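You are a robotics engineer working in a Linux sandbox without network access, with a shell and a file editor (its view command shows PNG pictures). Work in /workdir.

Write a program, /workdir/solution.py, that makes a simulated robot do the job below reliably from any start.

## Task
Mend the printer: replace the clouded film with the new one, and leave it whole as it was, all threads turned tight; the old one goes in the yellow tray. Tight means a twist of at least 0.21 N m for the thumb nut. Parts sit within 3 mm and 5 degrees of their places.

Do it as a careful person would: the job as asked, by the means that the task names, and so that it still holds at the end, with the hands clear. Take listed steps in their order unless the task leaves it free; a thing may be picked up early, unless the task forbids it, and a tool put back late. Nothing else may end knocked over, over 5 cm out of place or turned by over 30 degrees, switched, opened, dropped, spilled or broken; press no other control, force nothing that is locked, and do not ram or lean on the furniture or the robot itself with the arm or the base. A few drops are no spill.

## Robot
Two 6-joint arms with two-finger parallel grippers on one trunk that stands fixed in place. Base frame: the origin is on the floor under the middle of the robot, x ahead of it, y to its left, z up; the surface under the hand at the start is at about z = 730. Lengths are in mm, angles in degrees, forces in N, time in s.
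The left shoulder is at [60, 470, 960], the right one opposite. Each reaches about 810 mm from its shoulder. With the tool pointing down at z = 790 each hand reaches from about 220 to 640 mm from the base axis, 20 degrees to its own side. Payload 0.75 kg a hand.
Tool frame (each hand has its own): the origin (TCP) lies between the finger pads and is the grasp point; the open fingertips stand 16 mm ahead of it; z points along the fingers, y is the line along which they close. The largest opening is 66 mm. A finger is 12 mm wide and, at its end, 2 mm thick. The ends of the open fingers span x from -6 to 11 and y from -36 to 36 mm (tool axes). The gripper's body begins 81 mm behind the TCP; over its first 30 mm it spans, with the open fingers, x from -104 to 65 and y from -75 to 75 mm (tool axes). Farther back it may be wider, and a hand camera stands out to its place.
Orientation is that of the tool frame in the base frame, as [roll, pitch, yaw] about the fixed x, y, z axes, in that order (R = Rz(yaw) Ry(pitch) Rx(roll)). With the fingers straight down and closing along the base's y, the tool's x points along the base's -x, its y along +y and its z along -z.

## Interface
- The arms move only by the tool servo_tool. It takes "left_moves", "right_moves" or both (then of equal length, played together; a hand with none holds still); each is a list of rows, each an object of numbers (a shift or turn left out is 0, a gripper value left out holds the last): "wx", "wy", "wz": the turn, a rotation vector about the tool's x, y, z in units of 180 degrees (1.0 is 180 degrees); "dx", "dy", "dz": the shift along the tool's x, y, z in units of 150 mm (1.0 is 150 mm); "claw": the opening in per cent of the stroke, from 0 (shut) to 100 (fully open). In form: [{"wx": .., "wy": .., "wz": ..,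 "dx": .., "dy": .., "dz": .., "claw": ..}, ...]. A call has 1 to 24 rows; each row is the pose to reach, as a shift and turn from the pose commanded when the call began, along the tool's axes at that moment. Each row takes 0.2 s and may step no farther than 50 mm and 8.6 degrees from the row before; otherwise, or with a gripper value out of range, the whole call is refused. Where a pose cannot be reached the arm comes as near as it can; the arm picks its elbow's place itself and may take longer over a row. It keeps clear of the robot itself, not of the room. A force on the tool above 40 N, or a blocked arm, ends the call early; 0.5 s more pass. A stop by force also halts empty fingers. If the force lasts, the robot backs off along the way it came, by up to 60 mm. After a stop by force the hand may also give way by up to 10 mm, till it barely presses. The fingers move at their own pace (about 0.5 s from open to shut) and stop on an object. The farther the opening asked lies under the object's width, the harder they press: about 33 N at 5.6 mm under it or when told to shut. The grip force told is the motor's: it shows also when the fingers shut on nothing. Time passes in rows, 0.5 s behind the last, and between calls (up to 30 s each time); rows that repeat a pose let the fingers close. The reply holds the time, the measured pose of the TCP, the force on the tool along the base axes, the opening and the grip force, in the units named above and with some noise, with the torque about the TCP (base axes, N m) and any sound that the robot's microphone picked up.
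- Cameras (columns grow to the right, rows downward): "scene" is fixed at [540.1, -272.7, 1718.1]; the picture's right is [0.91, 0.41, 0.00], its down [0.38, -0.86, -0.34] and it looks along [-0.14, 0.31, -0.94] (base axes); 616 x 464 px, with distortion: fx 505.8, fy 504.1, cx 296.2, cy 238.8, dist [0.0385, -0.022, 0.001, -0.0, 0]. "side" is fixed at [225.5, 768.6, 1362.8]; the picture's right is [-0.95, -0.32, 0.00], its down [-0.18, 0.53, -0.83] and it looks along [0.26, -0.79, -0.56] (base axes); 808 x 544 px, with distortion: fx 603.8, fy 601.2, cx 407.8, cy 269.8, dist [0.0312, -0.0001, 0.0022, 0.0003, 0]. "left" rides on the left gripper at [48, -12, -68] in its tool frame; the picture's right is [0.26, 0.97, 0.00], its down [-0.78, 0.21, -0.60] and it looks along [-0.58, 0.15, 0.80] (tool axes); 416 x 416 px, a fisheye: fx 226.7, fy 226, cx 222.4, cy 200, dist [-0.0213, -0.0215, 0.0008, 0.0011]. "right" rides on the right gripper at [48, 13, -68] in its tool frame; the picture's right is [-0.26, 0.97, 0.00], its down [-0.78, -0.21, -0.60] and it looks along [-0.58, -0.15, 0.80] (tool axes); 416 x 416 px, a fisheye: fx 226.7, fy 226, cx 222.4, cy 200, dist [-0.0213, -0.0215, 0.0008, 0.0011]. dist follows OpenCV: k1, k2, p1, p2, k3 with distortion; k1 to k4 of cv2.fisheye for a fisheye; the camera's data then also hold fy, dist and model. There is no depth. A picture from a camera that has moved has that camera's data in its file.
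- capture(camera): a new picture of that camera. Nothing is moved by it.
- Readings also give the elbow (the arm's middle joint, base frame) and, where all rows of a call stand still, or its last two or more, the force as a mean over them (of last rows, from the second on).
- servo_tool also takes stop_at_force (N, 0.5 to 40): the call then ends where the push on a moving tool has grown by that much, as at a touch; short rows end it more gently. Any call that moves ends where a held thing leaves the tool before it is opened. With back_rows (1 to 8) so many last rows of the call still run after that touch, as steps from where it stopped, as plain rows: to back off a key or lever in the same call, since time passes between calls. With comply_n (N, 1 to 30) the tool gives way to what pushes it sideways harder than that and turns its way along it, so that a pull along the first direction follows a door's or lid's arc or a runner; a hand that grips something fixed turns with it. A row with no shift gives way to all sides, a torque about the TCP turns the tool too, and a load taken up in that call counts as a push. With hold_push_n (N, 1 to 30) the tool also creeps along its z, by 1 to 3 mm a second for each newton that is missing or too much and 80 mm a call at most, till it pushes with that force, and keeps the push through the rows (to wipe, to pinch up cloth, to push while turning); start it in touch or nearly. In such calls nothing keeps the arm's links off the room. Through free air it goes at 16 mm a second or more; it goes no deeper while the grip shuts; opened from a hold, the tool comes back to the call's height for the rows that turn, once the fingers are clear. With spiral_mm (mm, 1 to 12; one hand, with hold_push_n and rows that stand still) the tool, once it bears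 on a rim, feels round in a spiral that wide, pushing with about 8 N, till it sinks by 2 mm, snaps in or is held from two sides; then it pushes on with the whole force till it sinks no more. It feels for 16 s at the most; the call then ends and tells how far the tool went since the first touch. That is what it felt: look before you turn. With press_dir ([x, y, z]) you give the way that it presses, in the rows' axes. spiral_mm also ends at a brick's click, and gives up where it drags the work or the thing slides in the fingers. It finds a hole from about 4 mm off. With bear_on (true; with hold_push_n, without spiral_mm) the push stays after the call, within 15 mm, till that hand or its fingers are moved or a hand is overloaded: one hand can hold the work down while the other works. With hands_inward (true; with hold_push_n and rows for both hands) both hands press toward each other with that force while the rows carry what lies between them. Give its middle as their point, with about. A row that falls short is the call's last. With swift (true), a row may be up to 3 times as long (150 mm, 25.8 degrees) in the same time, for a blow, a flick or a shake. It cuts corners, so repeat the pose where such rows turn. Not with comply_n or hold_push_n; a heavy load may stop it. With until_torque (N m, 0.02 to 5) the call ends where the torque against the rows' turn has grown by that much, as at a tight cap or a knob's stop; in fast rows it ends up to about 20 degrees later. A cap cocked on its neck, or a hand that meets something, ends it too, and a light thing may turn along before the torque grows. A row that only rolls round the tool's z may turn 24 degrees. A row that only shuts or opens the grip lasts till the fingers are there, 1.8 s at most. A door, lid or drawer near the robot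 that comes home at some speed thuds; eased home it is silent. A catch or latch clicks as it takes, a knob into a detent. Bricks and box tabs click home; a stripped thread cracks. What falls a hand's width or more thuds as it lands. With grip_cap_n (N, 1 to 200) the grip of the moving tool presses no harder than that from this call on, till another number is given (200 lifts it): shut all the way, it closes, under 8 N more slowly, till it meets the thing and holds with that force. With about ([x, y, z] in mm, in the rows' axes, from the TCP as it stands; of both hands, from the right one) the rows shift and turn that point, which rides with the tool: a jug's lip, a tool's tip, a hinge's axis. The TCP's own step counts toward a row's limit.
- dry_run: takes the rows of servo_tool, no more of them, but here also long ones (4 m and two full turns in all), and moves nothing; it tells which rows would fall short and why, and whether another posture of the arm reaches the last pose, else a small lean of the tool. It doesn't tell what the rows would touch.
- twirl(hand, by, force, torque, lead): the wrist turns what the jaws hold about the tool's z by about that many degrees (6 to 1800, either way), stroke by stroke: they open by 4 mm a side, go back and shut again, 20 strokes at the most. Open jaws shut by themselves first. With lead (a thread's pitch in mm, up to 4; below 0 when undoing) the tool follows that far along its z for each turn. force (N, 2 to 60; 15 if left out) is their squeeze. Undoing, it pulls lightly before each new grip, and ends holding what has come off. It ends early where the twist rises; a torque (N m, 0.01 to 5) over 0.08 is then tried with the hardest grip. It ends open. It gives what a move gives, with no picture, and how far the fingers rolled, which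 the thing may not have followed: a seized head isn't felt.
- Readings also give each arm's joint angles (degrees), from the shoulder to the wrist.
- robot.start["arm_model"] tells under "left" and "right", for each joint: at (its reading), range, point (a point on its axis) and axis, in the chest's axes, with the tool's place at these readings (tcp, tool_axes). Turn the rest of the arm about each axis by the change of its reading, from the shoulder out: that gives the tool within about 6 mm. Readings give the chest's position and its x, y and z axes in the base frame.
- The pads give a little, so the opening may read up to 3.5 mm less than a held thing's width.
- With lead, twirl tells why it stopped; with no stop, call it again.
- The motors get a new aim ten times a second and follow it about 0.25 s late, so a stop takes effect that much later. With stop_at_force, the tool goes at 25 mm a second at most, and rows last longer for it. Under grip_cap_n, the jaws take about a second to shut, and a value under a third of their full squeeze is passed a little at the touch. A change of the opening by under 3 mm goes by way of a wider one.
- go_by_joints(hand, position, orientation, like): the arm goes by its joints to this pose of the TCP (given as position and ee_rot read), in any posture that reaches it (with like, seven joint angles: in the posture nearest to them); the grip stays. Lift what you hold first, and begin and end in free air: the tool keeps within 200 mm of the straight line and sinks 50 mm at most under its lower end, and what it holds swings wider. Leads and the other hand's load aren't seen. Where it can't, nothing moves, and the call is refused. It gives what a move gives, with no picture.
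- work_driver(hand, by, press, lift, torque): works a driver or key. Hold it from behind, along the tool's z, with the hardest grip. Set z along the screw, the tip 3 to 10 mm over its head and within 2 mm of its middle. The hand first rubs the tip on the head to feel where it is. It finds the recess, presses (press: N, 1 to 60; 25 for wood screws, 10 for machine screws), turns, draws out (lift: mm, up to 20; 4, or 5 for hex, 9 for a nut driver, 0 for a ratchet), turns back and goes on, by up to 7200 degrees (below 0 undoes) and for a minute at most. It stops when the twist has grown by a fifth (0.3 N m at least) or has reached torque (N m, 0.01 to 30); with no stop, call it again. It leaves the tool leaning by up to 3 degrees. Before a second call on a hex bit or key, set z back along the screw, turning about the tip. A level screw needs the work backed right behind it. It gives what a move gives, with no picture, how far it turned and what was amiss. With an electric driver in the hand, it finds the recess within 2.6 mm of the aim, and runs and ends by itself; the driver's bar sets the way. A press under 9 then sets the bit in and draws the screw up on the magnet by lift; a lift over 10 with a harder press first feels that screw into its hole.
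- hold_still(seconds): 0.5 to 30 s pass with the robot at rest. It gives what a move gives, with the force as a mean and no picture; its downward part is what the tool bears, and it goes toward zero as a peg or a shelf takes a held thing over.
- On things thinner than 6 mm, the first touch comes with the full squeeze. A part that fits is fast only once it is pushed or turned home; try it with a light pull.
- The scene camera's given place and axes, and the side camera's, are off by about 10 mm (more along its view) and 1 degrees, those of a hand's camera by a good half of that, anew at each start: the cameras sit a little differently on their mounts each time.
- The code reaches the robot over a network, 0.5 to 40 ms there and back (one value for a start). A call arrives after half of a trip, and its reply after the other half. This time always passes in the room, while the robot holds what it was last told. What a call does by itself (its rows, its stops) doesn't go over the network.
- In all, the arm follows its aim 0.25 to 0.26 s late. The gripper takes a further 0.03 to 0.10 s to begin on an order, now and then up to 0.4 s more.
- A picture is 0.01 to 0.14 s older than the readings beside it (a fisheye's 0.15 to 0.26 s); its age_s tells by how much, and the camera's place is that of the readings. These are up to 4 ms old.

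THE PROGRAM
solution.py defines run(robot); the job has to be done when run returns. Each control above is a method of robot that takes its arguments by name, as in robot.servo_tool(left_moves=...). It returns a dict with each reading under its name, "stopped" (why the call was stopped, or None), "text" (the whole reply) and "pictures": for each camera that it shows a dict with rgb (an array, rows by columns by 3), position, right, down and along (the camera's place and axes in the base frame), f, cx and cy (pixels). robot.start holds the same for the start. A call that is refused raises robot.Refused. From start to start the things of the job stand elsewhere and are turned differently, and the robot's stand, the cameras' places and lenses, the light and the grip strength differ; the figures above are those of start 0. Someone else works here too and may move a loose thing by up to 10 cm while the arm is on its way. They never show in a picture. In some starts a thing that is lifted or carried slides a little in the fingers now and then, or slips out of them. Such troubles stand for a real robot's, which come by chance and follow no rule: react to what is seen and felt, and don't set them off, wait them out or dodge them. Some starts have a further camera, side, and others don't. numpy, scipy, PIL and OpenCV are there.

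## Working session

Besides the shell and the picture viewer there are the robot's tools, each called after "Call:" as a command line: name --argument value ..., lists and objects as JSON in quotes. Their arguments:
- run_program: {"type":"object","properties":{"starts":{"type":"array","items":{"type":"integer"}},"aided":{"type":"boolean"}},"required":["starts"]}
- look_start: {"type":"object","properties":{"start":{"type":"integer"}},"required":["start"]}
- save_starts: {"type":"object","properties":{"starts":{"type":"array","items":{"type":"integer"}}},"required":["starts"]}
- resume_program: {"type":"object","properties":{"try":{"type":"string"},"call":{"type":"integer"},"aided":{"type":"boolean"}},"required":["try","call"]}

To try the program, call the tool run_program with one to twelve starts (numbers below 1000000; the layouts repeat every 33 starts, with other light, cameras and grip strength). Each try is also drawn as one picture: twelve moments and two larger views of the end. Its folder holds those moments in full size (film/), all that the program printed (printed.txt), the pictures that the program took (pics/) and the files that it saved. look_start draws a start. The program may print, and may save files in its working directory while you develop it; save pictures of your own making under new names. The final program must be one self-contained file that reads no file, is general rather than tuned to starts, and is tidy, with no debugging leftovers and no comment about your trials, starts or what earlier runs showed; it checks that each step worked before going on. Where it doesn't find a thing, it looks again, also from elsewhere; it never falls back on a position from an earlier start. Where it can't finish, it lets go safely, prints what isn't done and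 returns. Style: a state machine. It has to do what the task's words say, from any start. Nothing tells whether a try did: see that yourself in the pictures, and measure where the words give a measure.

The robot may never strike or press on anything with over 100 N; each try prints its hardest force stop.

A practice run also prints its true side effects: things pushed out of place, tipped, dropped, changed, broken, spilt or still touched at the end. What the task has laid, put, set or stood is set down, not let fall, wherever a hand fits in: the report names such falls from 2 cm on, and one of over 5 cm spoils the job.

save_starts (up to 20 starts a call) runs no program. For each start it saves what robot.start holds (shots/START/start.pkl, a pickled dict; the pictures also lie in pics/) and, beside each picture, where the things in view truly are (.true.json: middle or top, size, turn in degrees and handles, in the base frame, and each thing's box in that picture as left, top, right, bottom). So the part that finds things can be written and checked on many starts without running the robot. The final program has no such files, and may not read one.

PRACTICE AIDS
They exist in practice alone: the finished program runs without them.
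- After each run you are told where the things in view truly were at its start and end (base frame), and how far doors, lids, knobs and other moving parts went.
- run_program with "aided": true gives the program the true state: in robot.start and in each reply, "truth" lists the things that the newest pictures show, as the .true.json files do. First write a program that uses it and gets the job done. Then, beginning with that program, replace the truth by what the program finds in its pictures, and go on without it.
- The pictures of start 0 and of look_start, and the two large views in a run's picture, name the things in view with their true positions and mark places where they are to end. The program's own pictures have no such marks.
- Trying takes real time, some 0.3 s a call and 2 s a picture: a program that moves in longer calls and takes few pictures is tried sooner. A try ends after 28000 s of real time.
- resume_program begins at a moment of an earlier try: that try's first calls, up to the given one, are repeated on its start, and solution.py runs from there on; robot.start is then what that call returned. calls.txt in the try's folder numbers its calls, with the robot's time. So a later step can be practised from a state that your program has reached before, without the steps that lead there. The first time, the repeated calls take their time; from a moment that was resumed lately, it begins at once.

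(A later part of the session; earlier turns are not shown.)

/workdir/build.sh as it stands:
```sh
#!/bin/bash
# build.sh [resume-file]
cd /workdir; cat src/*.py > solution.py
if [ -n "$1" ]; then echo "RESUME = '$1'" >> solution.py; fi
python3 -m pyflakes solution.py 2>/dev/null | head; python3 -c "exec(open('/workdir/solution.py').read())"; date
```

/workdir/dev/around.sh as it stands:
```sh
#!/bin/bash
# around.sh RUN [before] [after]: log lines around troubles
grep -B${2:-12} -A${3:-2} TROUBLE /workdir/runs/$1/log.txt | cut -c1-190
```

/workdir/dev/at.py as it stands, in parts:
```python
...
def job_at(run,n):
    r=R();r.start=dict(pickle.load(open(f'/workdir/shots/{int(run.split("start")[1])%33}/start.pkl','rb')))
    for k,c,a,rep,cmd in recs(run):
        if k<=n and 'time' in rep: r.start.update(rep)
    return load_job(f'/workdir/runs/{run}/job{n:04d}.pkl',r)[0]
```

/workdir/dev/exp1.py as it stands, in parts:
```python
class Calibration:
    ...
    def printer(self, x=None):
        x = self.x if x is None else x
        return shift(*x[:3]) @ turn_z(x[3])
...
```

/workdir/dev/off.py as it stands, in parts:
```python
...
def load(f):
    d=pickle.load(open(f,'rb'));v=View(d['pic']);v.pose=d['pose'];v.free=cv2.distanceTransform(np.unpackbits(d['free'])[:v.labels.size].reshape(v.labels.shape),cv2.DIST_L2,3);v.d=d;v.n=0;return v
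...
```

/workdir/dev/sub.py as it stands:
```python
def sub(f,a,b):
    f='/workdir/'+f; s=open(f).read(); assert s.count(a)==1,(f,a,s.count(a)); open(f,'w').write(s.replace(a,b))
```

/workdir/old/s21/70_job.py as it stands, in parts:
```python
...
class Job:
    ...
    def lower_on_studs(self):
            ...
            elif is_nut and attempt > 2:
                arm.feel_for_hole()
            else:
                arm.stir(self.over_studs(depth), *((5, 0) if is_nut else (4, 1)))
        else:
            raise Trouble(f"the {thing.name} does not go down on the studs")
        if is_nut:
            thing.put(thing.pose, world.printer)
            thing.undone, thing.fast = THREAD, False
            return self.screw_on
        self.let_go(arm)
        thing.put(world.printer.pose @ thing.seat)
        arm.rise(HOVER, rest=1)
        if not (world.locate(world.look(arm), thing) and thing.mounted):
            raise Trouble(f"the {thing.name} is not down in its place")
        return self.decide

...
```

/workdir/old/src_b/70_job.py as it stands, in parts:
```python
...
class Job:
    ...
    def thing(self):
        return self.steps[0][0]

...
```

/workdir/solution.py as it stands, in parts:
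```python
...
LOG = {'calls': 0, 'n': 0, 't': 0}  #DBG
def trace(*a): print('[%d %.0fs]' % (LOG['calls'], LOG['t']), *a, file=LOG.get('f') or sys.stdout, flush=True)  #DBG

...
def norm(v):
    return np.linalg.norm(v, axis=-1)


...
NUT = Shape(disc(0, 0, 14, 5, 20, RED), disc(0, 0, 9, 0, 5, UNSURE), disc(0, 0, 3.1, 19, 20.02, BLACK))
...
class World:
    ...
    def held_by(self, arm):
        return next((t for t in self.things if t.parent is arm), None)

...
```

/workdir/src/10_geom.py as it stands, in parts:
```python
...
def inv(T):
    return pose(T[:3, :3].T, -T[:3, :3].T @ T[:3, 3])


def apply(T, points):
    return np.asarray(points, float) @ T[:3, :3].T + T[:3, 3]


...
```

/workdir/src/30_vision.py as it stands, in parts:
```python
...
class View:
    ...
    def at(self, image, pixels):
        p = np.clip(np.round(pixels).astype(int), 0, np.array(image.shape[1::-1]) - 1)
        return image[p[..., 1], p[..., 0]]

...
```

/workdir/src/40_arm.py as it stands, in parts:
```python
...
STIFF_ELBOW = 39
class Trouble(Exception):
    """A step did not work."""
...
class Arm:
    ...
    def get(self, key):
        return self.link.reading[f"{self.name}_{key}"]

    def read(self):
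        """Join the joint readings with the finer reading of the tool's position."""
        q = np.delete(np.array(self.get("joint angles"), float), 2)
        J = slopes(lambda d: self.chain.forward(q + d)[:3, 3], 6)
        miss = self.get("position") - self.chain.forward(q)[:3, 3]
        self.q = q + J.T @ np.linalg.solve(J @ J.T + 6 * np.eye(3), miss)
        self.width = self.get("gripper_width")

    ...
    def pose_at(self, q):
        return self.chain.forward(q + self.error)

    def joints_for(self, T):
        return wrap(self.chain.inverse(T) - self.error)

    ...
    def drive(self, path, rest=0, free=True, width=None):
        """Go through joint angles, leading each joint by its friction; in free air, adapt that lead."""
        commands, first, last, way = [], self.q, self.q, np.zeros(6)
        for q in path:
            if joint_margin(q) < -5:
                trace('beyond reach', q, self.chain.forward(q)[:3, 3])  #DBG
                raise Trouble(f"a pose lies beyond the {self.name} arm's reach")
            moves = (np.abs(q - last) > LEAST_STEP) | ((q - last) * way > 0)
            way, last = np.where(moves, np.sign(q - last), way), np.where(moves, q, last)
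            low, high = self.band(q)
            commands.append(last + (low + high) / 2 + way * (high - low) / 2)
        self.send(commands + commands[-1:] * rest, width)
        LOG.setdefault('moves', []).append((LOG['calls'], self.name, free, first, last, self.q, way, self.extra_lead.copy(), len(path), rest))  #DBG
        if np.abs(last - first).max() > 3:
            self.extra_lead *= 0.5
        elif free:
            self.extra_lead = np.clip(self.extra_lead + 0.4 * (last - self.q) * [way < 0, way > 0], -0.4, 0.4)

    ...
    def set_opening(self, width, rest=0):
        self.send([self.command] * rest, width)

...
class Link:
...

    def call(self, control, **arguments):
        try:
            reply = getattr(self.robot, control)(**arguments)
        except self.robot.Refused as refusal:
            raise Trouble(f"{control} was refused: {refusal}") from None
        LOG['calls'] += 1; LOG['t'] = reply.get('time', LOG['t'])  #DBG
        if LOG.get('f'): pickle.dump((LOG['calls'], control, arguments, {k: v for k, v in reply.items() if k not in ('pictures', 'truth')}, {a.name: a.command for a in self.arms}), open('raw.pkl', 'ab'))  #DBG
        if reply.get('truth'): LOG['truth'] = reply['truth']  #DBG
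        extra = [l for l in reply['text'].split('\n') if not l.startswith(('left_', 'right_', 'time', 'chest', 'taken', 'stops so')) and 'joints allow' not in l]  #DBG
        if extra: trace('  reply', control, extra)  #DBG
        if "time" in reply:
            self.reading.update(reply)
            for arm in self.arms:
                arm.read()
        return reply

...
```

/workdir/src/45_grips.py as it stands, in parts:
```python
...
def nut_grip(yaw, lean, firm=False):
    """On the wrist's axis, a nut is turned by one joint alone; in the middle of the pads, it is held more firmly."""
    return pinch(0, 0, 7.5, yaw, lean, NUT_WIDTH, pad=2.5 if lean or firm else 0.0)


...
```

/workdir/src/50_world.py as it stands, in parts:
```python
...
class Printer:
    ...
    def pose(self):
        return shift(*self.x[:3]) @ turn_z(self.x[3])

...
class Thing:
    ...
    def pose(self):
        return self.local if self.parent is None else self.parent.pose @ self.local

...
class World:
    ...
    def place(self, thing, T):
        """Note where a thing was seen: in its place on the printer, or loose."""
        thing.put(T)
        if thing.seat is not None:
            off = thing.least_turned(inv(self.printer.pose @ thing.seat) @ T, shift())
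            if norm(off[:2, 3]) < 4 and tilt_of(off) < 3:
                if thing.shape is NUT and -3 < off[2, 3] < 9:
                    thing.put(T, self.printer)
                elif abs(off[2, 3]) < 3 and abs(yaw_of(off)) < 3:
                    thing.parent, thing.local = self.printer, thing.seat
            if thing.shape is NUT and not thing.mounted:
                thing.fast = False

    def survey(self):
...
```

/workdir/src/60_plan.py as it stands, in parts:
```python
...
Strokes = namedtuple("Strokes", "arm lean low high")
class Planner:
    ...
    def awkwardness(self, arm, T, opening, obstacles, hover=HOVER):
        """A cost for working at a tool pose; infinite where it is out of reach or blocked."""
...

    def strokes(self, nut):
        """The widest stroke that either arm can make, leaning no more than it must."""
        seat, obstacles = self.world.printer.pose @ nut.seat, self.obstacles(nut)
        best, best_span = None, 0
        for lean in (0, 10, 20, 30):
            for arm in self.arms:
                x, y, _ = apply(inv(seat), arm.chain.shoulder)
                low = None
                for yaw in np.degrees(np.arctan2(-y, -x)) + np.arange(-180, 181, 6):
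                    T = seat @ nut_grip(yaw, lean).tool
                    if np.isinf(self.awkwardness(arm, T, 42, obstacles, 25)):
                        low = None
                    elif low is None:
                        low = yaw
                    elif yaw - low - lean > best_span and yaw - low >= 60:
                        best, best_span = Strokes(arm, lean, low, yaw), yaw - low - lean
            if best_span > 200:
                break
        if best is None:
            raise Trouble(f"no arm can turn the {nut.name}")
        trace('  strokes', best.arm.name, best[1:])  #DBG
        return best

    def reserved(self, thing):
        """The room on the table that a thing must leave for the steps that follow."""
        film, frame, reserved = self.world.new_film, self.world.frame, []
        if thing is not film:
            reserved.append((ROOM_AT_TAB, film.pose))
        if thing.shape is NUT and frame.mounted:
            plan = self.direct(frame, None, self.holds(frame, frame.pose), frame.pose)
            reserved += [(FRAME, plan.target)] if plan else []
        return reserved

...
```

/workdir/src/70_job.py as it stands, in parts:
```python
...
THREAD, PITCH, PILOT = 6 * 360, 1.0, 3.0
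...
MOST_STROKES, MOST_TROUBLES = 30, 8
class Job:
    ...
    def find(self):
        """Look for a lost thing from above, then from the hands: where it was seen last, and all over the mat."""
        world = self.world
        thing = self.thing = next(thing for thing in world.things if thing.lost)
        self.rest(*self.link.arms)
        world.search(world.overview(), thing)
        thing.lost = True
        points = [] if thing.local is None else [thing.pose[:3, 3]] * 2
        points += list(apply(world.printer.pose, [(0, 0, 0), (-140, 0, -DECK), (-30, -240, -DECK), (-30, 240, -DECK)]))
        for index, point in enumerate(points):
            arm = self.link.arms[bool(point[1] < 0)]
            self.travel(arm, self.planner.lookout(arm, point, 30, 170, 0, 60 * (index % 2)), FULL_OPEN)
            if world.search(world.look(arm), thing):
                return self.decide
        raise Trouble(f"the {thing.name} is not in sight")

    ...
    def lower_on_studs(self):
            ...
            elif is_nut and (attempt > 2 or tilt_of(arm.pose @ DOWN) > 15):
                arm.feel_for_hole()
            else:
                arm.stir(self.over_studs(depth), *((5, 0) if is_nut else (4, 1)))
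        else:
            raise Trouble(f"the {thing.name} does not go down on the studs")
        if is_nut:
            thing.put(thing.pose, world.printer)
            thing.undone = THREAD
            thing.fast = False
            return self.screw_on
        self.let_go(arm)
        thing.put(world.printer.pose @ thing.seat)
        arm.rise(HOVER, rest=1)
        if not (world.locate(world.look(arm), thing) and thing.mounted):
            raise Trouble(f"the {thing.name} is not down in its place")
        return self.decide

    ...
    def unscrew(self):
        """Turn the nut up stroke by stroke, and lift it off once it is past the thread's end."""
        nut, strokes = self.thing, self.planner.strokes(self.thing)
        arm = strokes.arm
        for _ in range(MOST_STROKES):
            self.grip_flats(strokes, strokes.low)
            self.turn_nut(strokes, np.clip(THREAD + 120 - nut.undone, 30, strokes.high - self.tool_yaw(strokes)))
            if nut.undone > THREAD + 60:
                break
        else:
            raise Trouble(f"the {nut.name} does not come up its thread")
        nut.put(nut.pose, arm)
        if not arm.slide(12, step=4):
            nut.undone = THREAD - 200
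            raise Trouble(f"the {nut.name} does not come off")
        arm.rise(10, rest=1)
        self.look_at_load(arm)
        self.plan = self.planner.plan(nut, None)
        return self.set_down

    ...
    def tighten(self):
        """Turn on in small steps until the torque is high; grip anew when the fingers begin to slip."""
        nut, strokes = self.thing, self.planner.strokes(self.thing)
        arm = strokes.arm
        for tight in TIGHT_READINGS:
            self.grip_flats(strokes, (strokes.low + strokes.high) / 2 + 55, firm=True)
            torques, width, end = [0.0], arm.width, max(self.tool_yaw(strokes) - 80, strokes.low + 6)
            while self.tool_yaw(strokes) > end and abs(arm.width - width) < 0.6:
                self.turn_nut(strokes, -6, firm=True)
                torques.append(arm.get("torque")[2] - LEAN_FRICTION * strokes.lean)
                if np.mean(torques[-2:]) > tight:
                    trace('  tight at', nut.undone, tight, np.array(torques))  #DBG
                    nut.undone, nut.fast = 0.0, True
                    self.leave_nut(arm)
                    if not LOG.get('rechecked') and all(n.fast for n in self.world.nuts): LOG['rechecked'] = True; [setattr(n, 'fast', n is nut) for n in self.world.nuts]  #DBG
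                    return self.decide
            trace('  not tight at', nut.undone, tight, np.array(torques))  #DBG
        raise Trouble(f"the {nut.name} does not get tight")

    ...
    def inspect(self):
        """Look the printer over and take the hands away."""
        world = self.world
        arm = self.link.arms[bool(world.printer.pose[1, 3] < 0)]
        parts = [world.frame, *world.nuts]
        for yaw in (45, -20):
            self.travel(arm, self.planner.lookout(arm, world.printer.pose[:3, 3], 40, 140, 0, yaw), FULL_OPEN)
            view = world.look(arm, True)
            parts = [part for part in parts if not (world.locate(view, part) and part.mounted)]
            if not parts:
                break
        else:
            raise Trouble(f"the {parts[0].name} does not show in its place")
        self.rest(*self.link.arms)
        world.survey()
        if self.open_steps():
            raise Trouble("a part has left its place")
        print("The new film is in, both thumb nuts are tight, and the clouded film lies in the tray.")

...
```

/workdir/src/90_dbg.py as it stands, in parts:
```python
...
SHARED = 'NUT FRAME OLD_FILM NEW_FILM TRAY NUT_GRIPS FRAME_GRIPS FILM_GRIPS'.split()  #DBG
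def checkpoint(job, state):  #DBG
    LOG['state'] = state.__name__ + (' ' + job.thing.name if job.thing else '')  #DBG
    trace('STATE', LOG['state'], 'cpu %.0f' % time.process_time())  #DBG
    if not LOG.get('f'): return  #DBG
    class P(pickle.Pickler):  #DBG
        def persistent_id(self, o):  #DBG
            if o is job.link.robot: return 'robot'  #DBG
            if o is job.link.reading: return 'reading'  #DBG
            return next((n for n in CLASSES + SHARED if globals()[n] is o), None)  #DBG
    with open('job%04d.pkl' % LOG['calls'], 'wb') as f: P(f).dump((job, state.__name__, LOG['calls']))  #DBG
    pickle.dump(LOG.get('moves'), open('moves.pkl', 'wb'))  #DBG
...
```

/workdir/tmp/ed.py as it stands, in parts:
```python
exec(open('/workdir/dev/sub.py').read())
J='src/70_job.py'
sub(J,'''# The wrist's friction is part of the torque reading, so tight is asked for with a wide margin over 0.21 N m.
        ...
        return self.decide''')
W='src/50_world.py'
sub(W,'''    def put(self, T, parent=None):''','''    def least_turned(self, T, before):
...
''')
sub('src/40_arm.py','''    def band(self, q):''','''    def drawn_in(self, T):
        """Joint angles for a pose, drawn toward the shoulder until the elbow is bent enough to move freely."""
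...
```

```bash
cd /workdir && export OMP_NUM_THREADS=1 OPENBLAS_NUM_THREADS=1; cat dev/at.py; cat dev/fake.py; cat > tmp/t4.py <<'EOF'
exec(open('/workdir/dev/at.py').read())
import glob
for run in ['023_start189','023_start191','023_start194','023_start195','023_start197','023_start187','023_start186','022_start142','022_start145','022_start139']:
    n=int([l for l in open(f'/workdir/runs/{run}/log.txt') if 'STATE unscrew' in l][0][1:].split()[0])
    job=job_at(run,n);w=job.world;pl=job.planner
    for nut in w.nuts:
        seat,obstacles=w.printer.pose@nut.seat,pl.obstacles(nut)
        out=''
        for lean in (0,10,15,20,25,30):
          o=[]
          for lim in (35,39,42,45):
            best=0
            for arm in pl.arms:
                x,y,_=apply(inv(seat),arm.chain.shoulder);low=None
                for yaw in np.degrees(np.arctan2(-y,-x))+np.arange(-180,181,6):
                    T=seat@nut_grip(yaw,lean).tool
                    if arm.joints_for(T)[2]<lim or np.isinf(pl.awkwardness(arm,T,42,obstacles,25)): low=None
                    elif low is None: low=yaw
                    else: best=max(best,yaw-low)
            o.append(int(best))
          out+=f' L{lean}:{o}'
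          if o[-1]>300: break
        print(run,nut.name[:5],out)
EOF
python3 tmp/t4.py
```

```text
exec(open('/workdir/dev/off.py').read())
exec(open('/workdir/dev/stiff.py').read().split('if __name')[0])
class R: pass
def job_at(run,n):
    r=R();r.start=dict(pickle.load(open(f'/workdir/shots/{int(run.split("start")[1])%33}/start.pkl','rb')))
    for k,c,a,rep,cmd in recs(run):
        if k<=n and 'time' in rep: r.start.update(rep)
    return load_job(f'/workdir/runs/{run}/job{n:04d}.pkl',r)[0]
# kinematic stand-in for the robot: checks planning and control flow offline (perception is replaced by belief)
exec(open('/workdir/dev/off.py').read())
import json
class Fake:
    class Refused(Exception): pass
    def __init__(s,i):
        s.i=i;s.start=pickle.load(open(f'/workdir/shots/{i}/start.pkl','rb'));s.t=0;s.truth={}
        for f in glob.glob(f'/workdir/shots/{i}/pics/*.true.json'):
            for t in json.load(open(f))['things']:
                if 'centre' in t: s.truth[t['name']]=t
        s.r={k:v for k,v in s.start.items() if k!='pictures'};s.r['text']='';s.r['stopped']=None
    def capture(s,camera): return dict(text='',stopped=None,pictures=s.start['pictures'])
def patch(r,job,jitter=None):
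    w=job.world
    def drive(self,path,rest=0,free=True,width=None):
        for q in path:
            if joint_margin(q)<-3: raise Trouble(f'beyond reach {q}')
        r.t+=0.5*(1+len(path)//24)+0.2*(len(path)+rest)+0.3*(width is not None);LOG['t']=r.t;LOG['calls']+=1
        q=np.array(path[-1]);th=w.held_by(self)
        if th and LOG['state'].split()[0] in('set_down','mount'):
            low=w.table+4*(job.plan.parent is w.tray) if LOG['state'].startswith('set_down') else 790+th.seat[2,3]+6*(th.shape is NUT)
            d=low-(self.pose_at(q)@th.local)[2,3]
            if d>0:q=self.joints_for(shift(z=d)@self.pose_at(q))
        self.q=q
        if width is not None:self.width=width
    Arm.drive=drive;Arm.fix_command=lambda self:None
    def so(self,width,rest=0): self.width=width;r.t+=1
    Arm.set_opening=so
    Job.close_on=lambda self,arm,width: so(arm,width)
    globals()['fit_mount']=lambda shots,nom:(nom,1)
    World.look=lambda *a,**k:None
    World.measure=lambda *a,**k:True
    def loc(self,view,th):
        self.place(th,th.pose);return True
    World.locate=loc
    Arm.grips=lambda self,w:abs(self.width-w)<1
    get=Arm.__dict__.get('_get') or Arm.get;Arm._get=get
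    Arm.get=lambda self,k:[0,0,0.13+max(0,-job.thing.undone)*0.0125] if k=='torque' else get(self,k)
    c=r.truth['small printer']['centre'];P=shift(c[0]-22,c[1],790)
    def fp(self,view):
        self.printer=Printer(self.link.arms,P)
        for p in [*self.nuts,self.frame,self.old_film]: p.parent,p.local,p.lost=self.printer,p.seat,False
        return True
    World.find_printer=fp
    def fv(self):
        g=GRID-P[:2,3];self.mat=(g[...,0]>-230)&(g[...,0]<160)&(g[...,1]>-350)&(g[...,1]<330)&(GRID[...,0]>182);self.bare=(GRID[...,0]>182)&(g[...,1]>-370)&(g[...,1]<420)
    World.overview=fv
    def search(self,view,th):
        t=r.truth['new film' if th is self.new_film else 'yellow tray']
        T=shift(*t['centre'][:2],730)@turn_z(t['yaw'])
        th.put(T@turn_z(90)@shift(10) if th is self.new_film else T);return True
    def survey(self):
        fv(self)
        for th in self.things:
            if th.local is None: search(self,None,th)
    World.survey=survey
if __name__=='__main__':
  for i in (list(map(int,sys.argv[1:])) or range(33)):
    t0=time.time();r=Fake(i);job=Job(r);patch(r,job);out=[]
    if len(sys.argv)!=2: trace=lambda *a: out.append(a)
    job.run()
    print(i,job.world.printer.x[:2],'sim %.0f cpu %.0f'%(r.t,time.time()-t0),[(o[1][0],o[2][0],round(o[2][2]-o[2][1])) for o in out if o[0]=='  strokes'][:2],[(o[2][0],o[4],o[6])+(tuple((o[8][:2]-job.world.printer.x[:2]).astype(int).tolist())+(o[9],) if o[7]=='NoneType' else ()) for o in out if o[0]=='  plan'][:6],flush=True)
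023_start189 left   L0:[336, 336, 336, 336]
023_start189 right  L0:[0, 0, 0, 0] L10:[0, 0, 0, 0] L15:[72, 60, 36, 12] L20:[108, 96, 84, 72] L25:[120, 108, 108, 96] L30:[120, 120, 108, 108]
023_start191 left   L0:[0, 0, 0, 0] L10:[168, 156, 144, 120] L15:[168, 156, 156, 144] L20:[168, 156, 156, 144] L25:[168, 156, 156, 156] L30:[168, 156, 156, 156]
023_start191 right  L0:[336, 336, 336, 336]
023_start194 left   L0:[336, 336, 336, 336]
023_start194 right  L0:[0, 0, 0, 0] L10:[144, 132, 120, 96] L15:[156, 144, 132, 120] L20:[156, 144, 144, 132] L25:[156, 156, 144, 144] L30:[156, 156, 144, 144]
023_start195 left   L0:[336, 336, 336, 336]
023_start195 right  L0:[336, 336, 336, 336]
023_start197 left   L0:[0, 0, 0, 0] L10:[156, 144, 132, 108] L15:[156, 156, 144, 132] L20:[168, 156, 144, 144] L25:[168, 156, 156, 144] L30:[168, 156, 156, 144]
023_start197 right  L0:[330, 330, 330, 330]
023_start187 left   L0:[336, 336, 336, 336]
023_start187 right  L0:[336, 336, 336, 336]
023_start186 left   L0:[336, 336, 336, 336]
023_start186 right  L0:[336, 336, 336, 336]
022_start142 left   L0:[0, 0, 0, 0] L10:[0, 0, 0, 0] L15:[60, 36, 12, 0] L20:[96, 84, 72, 60] L25:[108, 108, 96, 84] L30:[120, 108, 108, 108]
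022_start142 right  L0:[336, 336, 336, 336]
022_start145 left   L0:[336, 336, 336, 336]
022_start145 right  L0:[336, 336, 336, 336]
022_start139 left   L0:[336, 336, 336, 336]
022_start139 right  L0:[0, 0, 0, 0] L10:[144, 120, 108, 84] L15:[144, 144, 132, 120] L20:[156, 144, 144, 132] L25:[156, 144, 144, 144] L30:[156, 156, 144, 144]
```

```bash
cd /workdir && export OMP_NUM_THREADS=1 OPENBLAS_NUM_THREADS=1; cat dev/slides.py; python3 dev/slides.py 020 021 022 023 | cut -c1-260; ls runs | wc -l; ls runs | cut -c1-3 | uniq -c | tr '\n' ' '
```

```text
import sys,glob,re,numpy as np
for f in sorted(sum([glob.glob(f'/workdir/runs/{p}_*/log.txt') for p in sys.argv[1:]],[])):
    st=''
    for l in open(f):
        if 'STATE' in l: st=l.split('STATE ')[1].split()[0]
        if ' measure ' in l and st in('pick','set_down','mount','recover'):
            x=np.array(re.findall(r'\[(.*?)\]',l)[1].split(),float)
            if np.abs(x[:3]).max()>2.5 or np.abs(x[3:]).max()>2.5: print(f.split('/')[-2],st,l.strip()[:150])
021_start100 set_down [176 290s]   measure clouded film q 0.86 269 [ 0.05  0.77  2.89  1.58 -1.97  0.12] err [ 2.5 -0.1  1.7] 0 tilt 0
021_start100 pick [266 403s]   measure right thumb nut q 1.00 43 [ 1.46 -2.67  2.06 -0.14  0.13 -0.19] err [-1.6 -2.2 -0.8] -0 tilt 0
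021_start107 pick [196 309s]   measure new film q 0.93 122 [ 0.52  0.16  3.05 -0.19 -3.19  0.  ] err [-6.7  0.3  1.3] 0 tilt 0
021_start107 mount [199 318s]   measure new film q 0.98 131 [-0.5  -0.01 -3.46  0.45  2.97  0.01] err [-6.6  1.  -3.5] 0 tilt 3
021_start109 set_down [259 402s]   measure clouded film q 0.94 225 [-0.39  0.07 -4.56  0.36  0.51 -0.02] err [ 8.3 -4.  -1. ] -0 tilt 2
021_start109 mount [282 435s]   measure new film q 1.00 210 [-0.25 -0.24 -6.71  0.02  0.36 -0.01] err [ 3.7 -4.3 -1.7] -0 tilt 0
021_start112 pick [146 245s]   measure frame q 0.95 202 [ -0.14  -1.31 -17.13  -1.61   2.13  -0.2 ] err [ 3.   3.2 -2.7] 1 tilt 3
021_start112 set_down [148 249s]   measure frame q 0.98 223 [-0.28 -1.35 -1.96 -3.    0.7  -0.14] err [ 5.1  3.1 -1.5] 1 tilt 4
021_start123 pick [595 826s]   measure left thumb nut q 0.95 42 [ 0.81 -0.69 -2.59 -1.26  0.44  0.01] err [-0.4  1.5 -1.8] 1 tilt 2
021_start126 mount [260 416s]   measure new film q 0.95 249 [-1.23  1.75 -2.53  0.6   0.39 -0.29] err [-0.3  4.9 -1.9] 1 tilt 1
021_start130 set_down [69 123s]   measure left thumb nut q 1.00 50 [ 0.26 -0.14 -2.84 -0.49 -0.33  0.17] err [-5.5  2.2  0.1] 0 tilt 1
021_start130 mount [196 320s]   measure new film q 0.99 208 [-0.15 -0.55 -7.12  0.13  0.08 -0.22] err [-5.4  3.5 -2.3] 1 tilt 0
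021_start99 set_down [172 291s]   measure clouded film q 0.96 225 [-0.38  1.81 -3.58  0.33  0.74  0.28] err [ 3.2 -4.2 -1.1] -0 tilt 1
021_start99 mount [196 323s]   measure new film q 1.00 174 [-0.12 -0.14 -3.64  0.07 -0.07 -0.02] err [-0.8 -5.8 -1.6] -1 tilt 1
022_start135 set_down [68 118s]   measure left thumb nut q 1.00 44 [-0.74  0.25 -6.84  1.15  3.15 -0.15] err [-0.3 -0.9 -0.2] 0 tilt 4
022_start135 pick [204 325s]   measure clouded film q 0.99 264 [-0.71  0.41 -3.3   0.88  0.02 -0.13] err [ 0.4 -1.5 -0.6] -0 tilt 1
022_start135 mount [230 365s]   measure new film q 1.00 242 [-0.24 -0.63 -3.52 -0.34  0.14 -0.01] err [ 0.2 -1.3 -1.3] -1 tilt 1
022_start136 mount [207 321s]   measure new film q 0.96 215 [-0.73  0.03 -6.23 -0.62  0.62 -0.07] err [-0.1  3.1 -0.9] 0 tilt 1
022_start139 set_down [205 351s]   measure frame q 0.75 214 [-0.09 -1.72 -3.13 -4.51  0.06  0.02] err [ 7.4  1.7 -0.1] -0 tilt 5
022_start139 mount [599 871s]   measure left thumb nut q 1.00 40 [ 0.74 -0.4  -2.61 -1.19 -2.46 -0.03] err [6.9 2.  0.1] 0 tilt 3
022_start142 mount [305 474s]   measure new film q 1.00 168 [ 0.01 -0.24 -3.45 -0.05 -0.33 -0.24] err [ 4.6 -4.5 -2.5] -1 tilt 0
022_start142 pick [445 660s]   measure left thumb nut q 1.00 45 [-1.4  -0.76 -2.83 -0.73 -0.21 -0.09] err [ 6.4 -3.5 -1.2] -2 tilt 1
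022_start143 set_down [176 295s]   measure clouded film q 0.85 232 [ 0.67 -0.76  2.12  0.45 -3.22  0.14] err [-7.9  2.6  1.7] 1 tilt 0
022_start145 pick [200 329s]   measure new film q 0.87 237 [ 3.33  0.76  0.26  0.18 -0.08 -0.04] err [ 4.1  6.5 -1.3] 0 tilt 1
022_start145 mount [241 379s]   measure frame q 0.99 215 [ 0.06  0.83 -2.33  2.63  0.23  0.14] err [ 3.   3.7 -1. ] 1 tilt 3
023_start184 pick [192 311s]   measure new film q 0.99 277 [ -3.15  -0.42 -16.7   -0.24   9.48  -0.03] err [-4.5 -0.8 -4.5] 0 tilt 9
023_start184 mount [330 513s]   measure left thumb nut q 1.00 44 [ 0.26 -0.98 -2.55 -3.88 -0.93  0.02] err [-1.1 -3.1 -2.6] -1 tilt 3
023_start185 pick [235 360s]   measure frame q 0.85 186 [-0.15 -3.34 -1.52  0.27 -0.88 -0.05] err [-6.1 -1.1 -0.8] -0 tilt 1
023_start186 set_down [70 117s]   measure left thumb nut q 1.00 51 [-0.28  0.07 -2.54  0.41  1.67 -0.18] err [ 2.  -2.2  0.3] 1 tilt 1
023_start186 set_down [143 237s]   measure frame q 0.94 221 [ 0.2  -1.61 -3.83 -4.72  0.02 -0.13] err [-0.5 -4.2 -0.5] -1 tilt 5
023_start186 mount [194 312s]   measure new film q 0.94 202 [-0.24 -0.33 -3.59  0.43  0.54  0.04] err [-1.  -2.5  2.1] -0 tilt 0
023_start188 mount [220 352s]   measure frame q 0.97 221 [-0.28  1.47 -4.63  5.49  0.83 -0.15] err [-2.9 -1.9 -1. ] -0 tilt 5
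023_start191 set_down [213 360s]   measure clouded film q 1.00 287 [-0.02 -0.4  -6.05  0.15  0.11 -0.14] err [-6.8  0.9 -3.9] 0 tilt 0
023_start191 mount [238 404s]   measure new film q 0.94 241 [-0.65 -0.   -4.15 -0.01  0.13 -0.08] err [-5.5 -0.1 -3.7] -0 tilt 1
023_start197 mount [261 417s]   measure new film q 1.00 212 [-0.03 -0.09 -7.58 -0.24  0.38 -0.44] err [-3.2 -3.1 -1.5] -0 tilt 1
023_start197 pick [383 584s]   measure left thumb nut q 1.00 51 [-1.32 -0.55 -2.79  0.43  0.18  0.06] err [-3.  -1.2 -0. ] 0 tilt 1
70
      1 003       3 004       3 005       1 006       1 007       1 008       1 009       1 010       2 011       2 012       2 013       1 014       3 015       2 016       1 017       4 018       1 019       4 020      12 021      12 022      12 023 
```

```bash
cd /workdir && export OMP_NUM_THREADS=1 OPENBLAS_NUM_THREADS=1; cat > tmp/e1.py <<'EOF'
exec(open('/workdir/dev/sub.py').read())
s=open('/workdir/src/60_plan.py').read()
a=s.index('    def strokes(self, nut):');b=s.index('    def reserved')
s=s[:a]+'''    def strokes(self, nut):
        """The widest stroke that the nearer arm can make, leaning no more than it must."""
        seat, obstacles = self.world.printer.pose @ nut.seat, self.obstacles(nut)
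        arm = self.world.link.arm_near(seat[:3, 3])
        x, y, _ = apply(inv(seat), arm.chain.shoulder)
        best, best_span = None, 0
        for lean in (0, 10, 20, 30):
            low = None
            for yaw in np.degrees(np.arctan2(-y, -x)) + np.arange(-180, 181, 6):
                T = seat @ nut_grip(yaw, lean).tool
                if arm.joints_for(T)[2] < STIFF_ELBOW + 3 or np.isinf(self.awkwardness(arm, T, 42, obstacles, 25)):
                    low = None
                elif low is None:
                    low = yaw
                elif yaw - low - 1.5 * lean > best_span and yaw - low >= 60:
                    best, best_span = Strokes(arm, lean, low, yaw), yaw - low - 1.5 * lean
            if best_span > 200:
                break
        if best is None:
            raise Trouble(f"no arm can turn the {nut.name}")
        trace('  strokes', best.arm.name, best[1:])  #DBG
        return best

'''+s[b:]
open('/workdir/src/60_plan.py','w').write(s)
sub('src/40_arm.py','''    def call(self, control''','''    def arm_near(self, point):
        return min(self.arms, key=lambda arm: norm(arm.chain.shoulder - point))

    def call(self, control''')
sub('src/70_job.py','self.link.arms[bool(point[1] < 0)]','self.link.arm_near(point)')
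sub('src/70_job.py','self.link.arms[bool(world.printer.pose[1, 3] < 0)]','self.link.arm_near(world.printer.pose[:3, 3])')
sub('src/70_job.py','''                    if not LOG.get('rechecked') and all(n.fast for n in self.world.nuts): LOG['rechecked'] = True; [setattr(n, 'fast', n is nut) for n in self.world.nuts]  #DBG
''','')
sub('src/70_job.py','''            thing.undone = THREAD
            thing.fast = False
''','''            thing.undone, thing.fast = THREAD, False
''')
sub('src/50_world.py','''            if thing.shape is NUT and not thing.mounted:
                thing.fast = False
''','')
EOF
python3 tmp/e1.py && ./build.sh && echo "STOP_AFTER=4" >> solution.py; python3 dev/fake.py 10 24 26 29 30 13 2>&1 | cut -c1-330; grep -l "frame does not show in the hand" runs/*/log.txt
```

```text
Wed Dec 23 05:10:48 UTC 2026
The new film is in, both thumb nuts are tight, and the clouded film lies in the tray.
10 [483. -75.] sim 531 cpu 4 [('l', 30, 120), ('r', 0, 336)] [('l', -75, 30, -117, 120, 60), ('r', 75, 0, 63, -195, 90), ('r', 90, 0, -162, -30, 0), ('l', -90, 30), ('r', -90, 0), ('r', 90, 0)]
The new film is in, both thumb nuts are tight, and the clouded film lies in the tray.
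24 [483.  75.] sim 551 cpu 4 [('l', 0, 336), ('r', 30, 120)] [('l', -15, 0, -189, 150, 120), ('r', -15, 30, -45, -165, 90), ('l', -90, 0, -162, 0, 0), ('l', -90, 0), ('r', -90, -30), ('l', -90, 0)]
The new film is in, both thumb nuts are tight, and the clouded film lies in the tray.
26 [433. -75.] sim 531 cpu 4 [('l', 20, 144), ('r', 0, 336)] [('l', -105, 20, -130, 90, 90), ('r', 75, 0, -139, -75, 120), ('r', -90, 0, -121, -225, 0), ('l', 90, -20), ('r', 90, 0), ('r', -90, 0)]
The new film is in, both thumb nuts are tight, and the clouded film lies in the tray.
29 [433.  75.] sim 541 cpu 5 [('l', 0, 336), ('r', 20, 144)] [('l', -15, 0, -103, 135, 120), ('r', -15, 20, 41, -165, 90), ('l', 90, 0, -175, -15, 180), ('l', -90, 0), ('r', -90, -20), ('l', 90, 0)]
The new film is in, both thumb nuts are tight, and the clouded film lies in the tray.
30 [383.  75.] sim 440 cpu 6 [('l', 0, 336), ('r', 0, 336)] [('l', -15, 0, -116, 120, 0), ('r', 75, 0, 109, -195, 90), ('l', -90, -10, -143, -120, 180), ('l', -90, 0), ('r', 90, 10), ('l', -90, -10)]
The new film is in, both thumb nuts are tight, and the clouded film lies in the tray.
13 [ 433. -125.] sim 413 cpu 5 [('r', 0, 336), ('r', 0, 336)] [('r', 75, 0, -130, 110, 120), ('r', 75, 0, -130, -100, 120), ('r', -90, 0, -76, -235, -30), ('l', 90, -30), ('r', 90, 0), ('r', -90, 0)]
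runs/022_start139/log.txt
```

```bash
cd /workdir && grep TROUBLE runs/02[0-3]*/log.txt | cut -c6-150; grep -h "reply" runs/02*/log.txt | grep -v "stopped in row" | sed 's/^\[[^]]*\]//' | cut -c1-120 | sed 's/[0-9.]\+/N/g' | sort | uniq -c | sort -rn | head -20
```

```text
021_start100/log.txt:[341 506s] TROUBLE stopped in row 2 (right hand): the held thing left the tool; the commanded pose is now the measured one
021_start101/log.txt:[356 519s] TROUBLE stopped in row 2 (right hand): the held thing left the tool; the commanded pose is now the measured one
021_start101/log.txt:[389 554s] TROUBLE stopped in row 2 (right hand): the held thing left the tool; the commanded pose is now the measured one
021_start101/log.txt:[437 597s] TROUBLE stopped in row 1 (right hand): the held thing left the tool; the commanded pose is now the measured one
021_start105/log.txt:[359 514s] TROUBLE stopped in row 2 (right hand): the held thing left the tool; the commanded pose is now the measured one
021_start107/log.txt:[398 582s] TROUBLE the new film does not show in its place
021_start107/log.txt:[532 800s] TROUBLE the new film has moved
021_start107/log.txt:[587 867s] TROUBLE a pose lies beyond the right arm's reach
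021_start109/log.txt:[482 702s] TROUBLE the left thumb nut does not show on its stud
021_start109/log.txt:[496 726s] TROUBLE the left thumb nut is not where it was
021_start109/log.txt:[510 745s] TROUBLE the left thumb nut is not where it was
021_start112/log.txt:[174 282s] TROUBLE stopped in row 8 (left hand): the force on the tool passed its limit at 40 N (the readings are from after
021_start112/log.txt:[179 288s] TROUBLE stopped in row 8 (left hand): the force on the tool passed its limit at 40 N (the readings are from after
021_start112/log.txt:[184 294s] TROUBLE stopped in row 8 (left hand): the force on the tool passed its limit at 40 N (the readings are from after
021_start115/log.txt:[265 442s] TROUBLE the frame has moved
021_start115/log.txt:[402 618s] TROUBLE stopped in row 2 (right hand): the held thing left the tool; the commanded pose is now the measured one
021_start115/log.txt:[435 651s] TROUBLE stopped in row 2 (right hand): the held thing left the tool; the commanded pose is now the measured one
021_start123/log.txt:[558 782s] TROUBLE stopped in row 1 (right hand): the held thing left the tool; the commanded pose is now the measured one
021_start126/log.txt:[401 596s] TROUBLE the left thumb nut is not where it was
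021_start130/log.txt:[354 499s] TROUBLE stopped in row 2 (right hand): the held thing left the tool; the commanded pose is now the measured one
022_start135/log.txt:[137 233s] TROUBLE stopped in row 3 (right hand): the held thing left the tool; the commanded pose is now the measured one
022_start135/log.txt:[175 285s] TROUBLE the frame is not where it was set down
022_start135/log.txt:[253 387s] TROUBLE the frame is not where it was
022_start136/log.txt:[418 558s] TROUBLE the right thumb nut does not get tight
022_start139/log.txt:[321 510s] TROUBLE the frame does not show in the hand
022_start142/log.txt:[432 643s] TROUBLE the left thumb nut has moved
023_start191/log.txt:[375 591s] TROUBLE stopped in row 1 (left hand): the force on the tool passed its limit at 40 N (the readings are from after
023_start191/log.txt:[402 614s] TROUBLE stopped in row 4 (left hand): the force on the tool passed its limit at 40 N (the readings are from after
    132    reply servo_tool ['stops so far: N, the hardest at N N']
      4    reply go_by_joints ['stops so far: N, the hardest at N N']
```

```bash
cd /workdir && dev/around.sh 021_start100 7 8; echo; dev/around.sh 021_start123 7 5; echo;  dev/around.sh 022_start135 10 8 | head -24; echo; dev/around.sh 021_start126 5 8
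```

```text
[335 501s]    turned -5 to -165 z 32.5 [9.8, 6.2, -0.1] [-0.1, 0.47, 0.25] 25.5 [ 8.68 -0.39  1.25] -81.5
[336 502s]    turned -5 to -170 z 32.5 [6.8, 5.8, 1.1] [0.03, 0.4, 0.24] 25.1 [ 9.55 -0.63  1.23] -85.2
[337 502s]    turned -10 to -180 z 32.4 [12.2, 7.6, -0.1] [-0.07, 0.61, 0.28] 24.3 [11.58 -0.9   1.04] -93.9
[338 503s]    turned -5 to -185 z 32.4 [2.1, 0.6, -0.8] [0.14, 0.08, 0.48] 23.9 [11.93 -1.23  0.88] -97.0
[339 504s]    turned -5 to -190 z 32.4 [2.7, 1.3, -1.0] [0.03, 0.13, 0.41] 23.9 [12.13 -1.33  0.86] -100.1
[340 505s]    turned -5 to -195 z 32.4 [4.0, 3.9, -0.3] [-0.13, 0.28, 0.12] 22.4 [13.65 -1.29  0.14] -104.3
[341 506s]   reply servo_tool ['stopped in row 2 (right hand): the held thing left the tool; the commanded pose is now the measured one']
[341 506s] TROUBLE stopped in row 2 (right hand): the held thing left the tool; the commanded pose is now the measured one
[341 506s] STATE recover right thumb nut cpu 50
[345 510s] STATE decide right thumb nut cpu 50
[346 510s]   search scene left thumb nut q 1.00 17 [303.01 -13.47 729.1 ] 120 err [-1.   0.5 -0.9] 0 tilt 0
[346 510s]   search scene clouded film q 1.00 107 [405.82 136.62 735.06] 90 err [ 1.8 -1.4  1. ] -0 tilt 0
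[346 510s]   search scene tray q 0.98 93 [405.8  124.34 731.47] 90 err [ 0.8 -0.6  1.5] -90 tilt 0
[346 510s] STATE screw_on right thumb nut cpu 52
[346 510s]   strokes right (0, np.float64(-132.88384578275264), np.float64(203.11615421724736))
[346 510s] STATE tighten right thumb nut cpu 52

[552 777s]    turned -10 to -135 z 32.9 [15.6, 15.6, -5.7] [-0.35, 0.32, 0.07] 26.3 [4.96 0.31 0.66] 47.9
[553 778s]    turned -10 to -145 z 32.9 [-12.8, -18.2, 2.1] [0.67, -0.11, 0.43] 26.3 [ 5.6  -0.04  0.16] 39.3
[554 779s]    turned -5 to -150 z 32.9 [-10.6, -14.9, 1.7] [0.21, -0.09, 0.2] 26.4 [ 6.16 -0.18  0.31] 35.3
[555 780s]    turned -10 to -160 z 32.9 [-16.0, -21.0, 3.0] [0.18, -0.16, 0.11] 25.9 [ 8.04 -0.17 -0.13] 25.8
[556 780s]    turned -10 to -170 z 32.8 [-14.0, -20.5, 3.0] [0.13, 0.02, 0.32] 25.4 [10.33 -0.29 -0.72] 16.5
[557 781s]    turned -10 to -180 z 32.8 [-19.4, -25.3, 4.6] [0.46, 0.11, 0.27] 21.1 [14.59 -0.26 -2.36] 6.5
[558 782s]   reply servo_tool ['stopped in row 1 (right hand): the held thing left the tool; the commanded pose is now the measured one']
[558 782s] TROUBLE stopped in row 1 (right hand): the held thing left the tool; the commanded pose is now the measured one
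[558 782s] STATE recover right thumb nut cpu 64
[562 786s] STATE decide right thumb nut cpu 64
[563 786s]   search scene left thumb nut q 1.00 29 [293.99 238.88 728.61] 141 err [-0.1  0.9 -1.4] -8 tilt 0
[563 786s]   search scene clouded film q 0.99 147 [457.18 338.94 733.49] 90 err [-0.9  1.8 -0.7] 0 tilt 0
[563 786s]   search scene tray q 0.94 103 [453.9  328.36 728.83] 91 err [-1.1  3.4 -1.2] -89 tilt 0

[127 214s]   plan frame right yaw -90 lean 0 NoneType [ 249.   -150.    728.98] 180
[127 214s]   route right 849 0 19 [30. 30.]
[129 222s]   look right q 0.94 309 [ 0.93  0.52 -0.18  0.09 -0.03  0.11]
[131 224s]   look right q 0.94 287 [ 0.01  0.19 -0.32  0.12  0.14  0.02]
[132 226s]    settled 0 [ 0.28 -0.37  0.11 -0.01 -0.22  0.02]
[133 227s]   grip 8.4 33.3
[134 229s]    slide 9.6 lag 2.8 [-0.6 -1. ] [-0.2, 1.6, -11.0]
[135 230s]    slide 19.2 lag 3.1 [-0.4  -1.05] [0.8, -0.1, -10.5]
[136 232s]    slide 28.8 lag -0.3 [ 0.46 -1.79] [0.1, -1.6, -8.2]
[137 233s]   reply servo_tool ['stopped in row 3 (right hand): the held thing left the tool; the commanded pose is now the measured one']
[137 233s] TROUBLE stopped in row 3 (right hand): the held thing left the tool; the commanded pose is now the measured one
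[137 233s] STATE recover frame cpu 23
[142 237s] STATE decide frame cpu 23
[143 237s]   search scene left thumb nut q 1.00 33 [268.92  86.52 729.4 ] -3 err [-0.2 -1.4 -0.6] -2 tilt 0
[143 237s]   search scene tray q 0.90 112 [356.5  223.27 729.29] 90 err [ 1.5 -1.7 -0.7] 90 tilt 0
[143 237s] STATE find clouded film cpu 24
[143 237s]   route right 789 0 15 [25. 30.]
[145 242s]   search scene frame q 0.95 91 [384.76 -27.75 789.26] 0 err [ 1.8 -1.8 -6.7] -0 tilt 0
[145 242s]   route right 789 0 10 [30. 30.]
--
[164 276s]    slide -4.9 lag -1.5 [-0.67 -0.36] [2.1, 3.8, 4.4]
[165 276s]    slide -9.7 lag -0.9 [ 0.02 -0.71] [-7.2, -8.4, 3.4]
[166 277s]    slide -14.6 lag -1.0 [-0.13 -0.02] [-1.4, -3.8, 4.8]
[167 278s]    slide -19.5 lag -1.1 [-0.36 -0.12] [-2.6, -5.0, 3.3]

[398 586s]   plan left thumb nut left yaw -105 lean 30 Printer [ 0. 86. 32.] 120
[398 586s]   route right 790 0 12 [12. 30.]
[399 592s]   route left 790 0 11 [30. 30.]
[401 596s]   look left q 0.86 97 [-0.09 -1.46  0.45  0.14  0.04 -0.17]
[401 596s]   search left left thumb nut NOT FOUND
[401 596s] TROUBLE the left thumb nut is not where it was
[401 596s] STATE recover left thumb nut cpu 56
[405 600s] STATE decide left thumb nut cpu 56
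[406 600s]   search scene clouded film q 1.00 173 [458.57 191.44 734.03] 91 err [-2.3  5.4 -0. ] 1 tilt 0
[406 600s]   search scene tray q 0.53 50 [454.94 182.64 728.46] 91 err [-0.1  7.6 -1.5] -89 tilt 0
[406 600s] STATE find left thumb nut cpu 58
[406 600s]   route left 790 0 14 [30. 30.]
[408 605s]   search scene left thumb nut NOT FOUND
[408 605s]   route left 790 0 10 [30. 30.]
```

```bash
cd /workdir && export OMP_NUM_THREADS=1 OPENBLAS_NUM_THREADS=1; cat > tmp/e1.py <<'EOF'
exec(open('/workdir/dev/sub.py').read())
sub('src/70_job.py','''        nut, strokes = self.thing, self.planner.strokes(self.thing)
        for stroke in range(MOST_STROKES):
''','''        nut, strokes = self.thing, self.planner.strokes(self.thing)
        nut.undone = min(nut.undone, THREAD)
        for stroke in range(MOST_STROKES):
''')
sub('src/40_arm.py','''        commands, first, last, way = [], self.q''','''        dev_drop(self, path)  #DBG
        commands, first, last, way = [], self.q''')
sub('src/90_dbg.py','''def checkpoint(job, state):  #DBG
''','''def dev_drop(arm, path):  #DBG
    job = LOG.get('job'); load = job and job.world.held_by(arm)  #DBG
    if not load or LOG.get('dropping') or not globals().get('DROPS'): return  #DBG
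    rng = LOG.setdefault('rng', np.random.default_rng(int(abs(arm.link.robot.start['pictures']['scene']['f']) * 1000)))  #DBG
    key = load.name + (' on' if job.goal is job.world.printer else ' off')  #DBG
    if key not in DROPS: return  #DBG
    d = LOG.setdefault('drops', {}).setdefault(key, dict(left=rng.uniform(25, 50) if rng.random() < 0.5 else rng.uniform(50, 260)))  #DBG
    if d['left'] < 0: return  #DBG
    last = arm.pose  #DBG
    for i, q in enumerate(path):  #DBG
        T = arm.pose_at(q); d['left'] -= norm((T - last)[:3, 3]); last = T  #DBG
        if d['left'] < 0:  #DBG
            LOG['dropping'] = True; arm.drive(path[:i + 1], free=False); trace('DROP', key, (inv(job.world.printer.pose) @ load.pose)[:3, 3])  #DBG
            arm.set_opening(arm.width + 5, rest=1); arm.set_opening(0); LOG['dropping'] = False  #DBG
            raise Trouble('test drop')  #DBG
def checkpoint(job, state):  #DBG
    LOG['job'] = job  #DBG
''')
EOF
python3 tmp/e1.py && ./build.sh && echo "STOP_AFTER=12
DROPS=['frame off','frame on','clouded film off','new film on']" >> solution.py
```

```text
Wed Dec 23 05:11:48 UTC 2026
```

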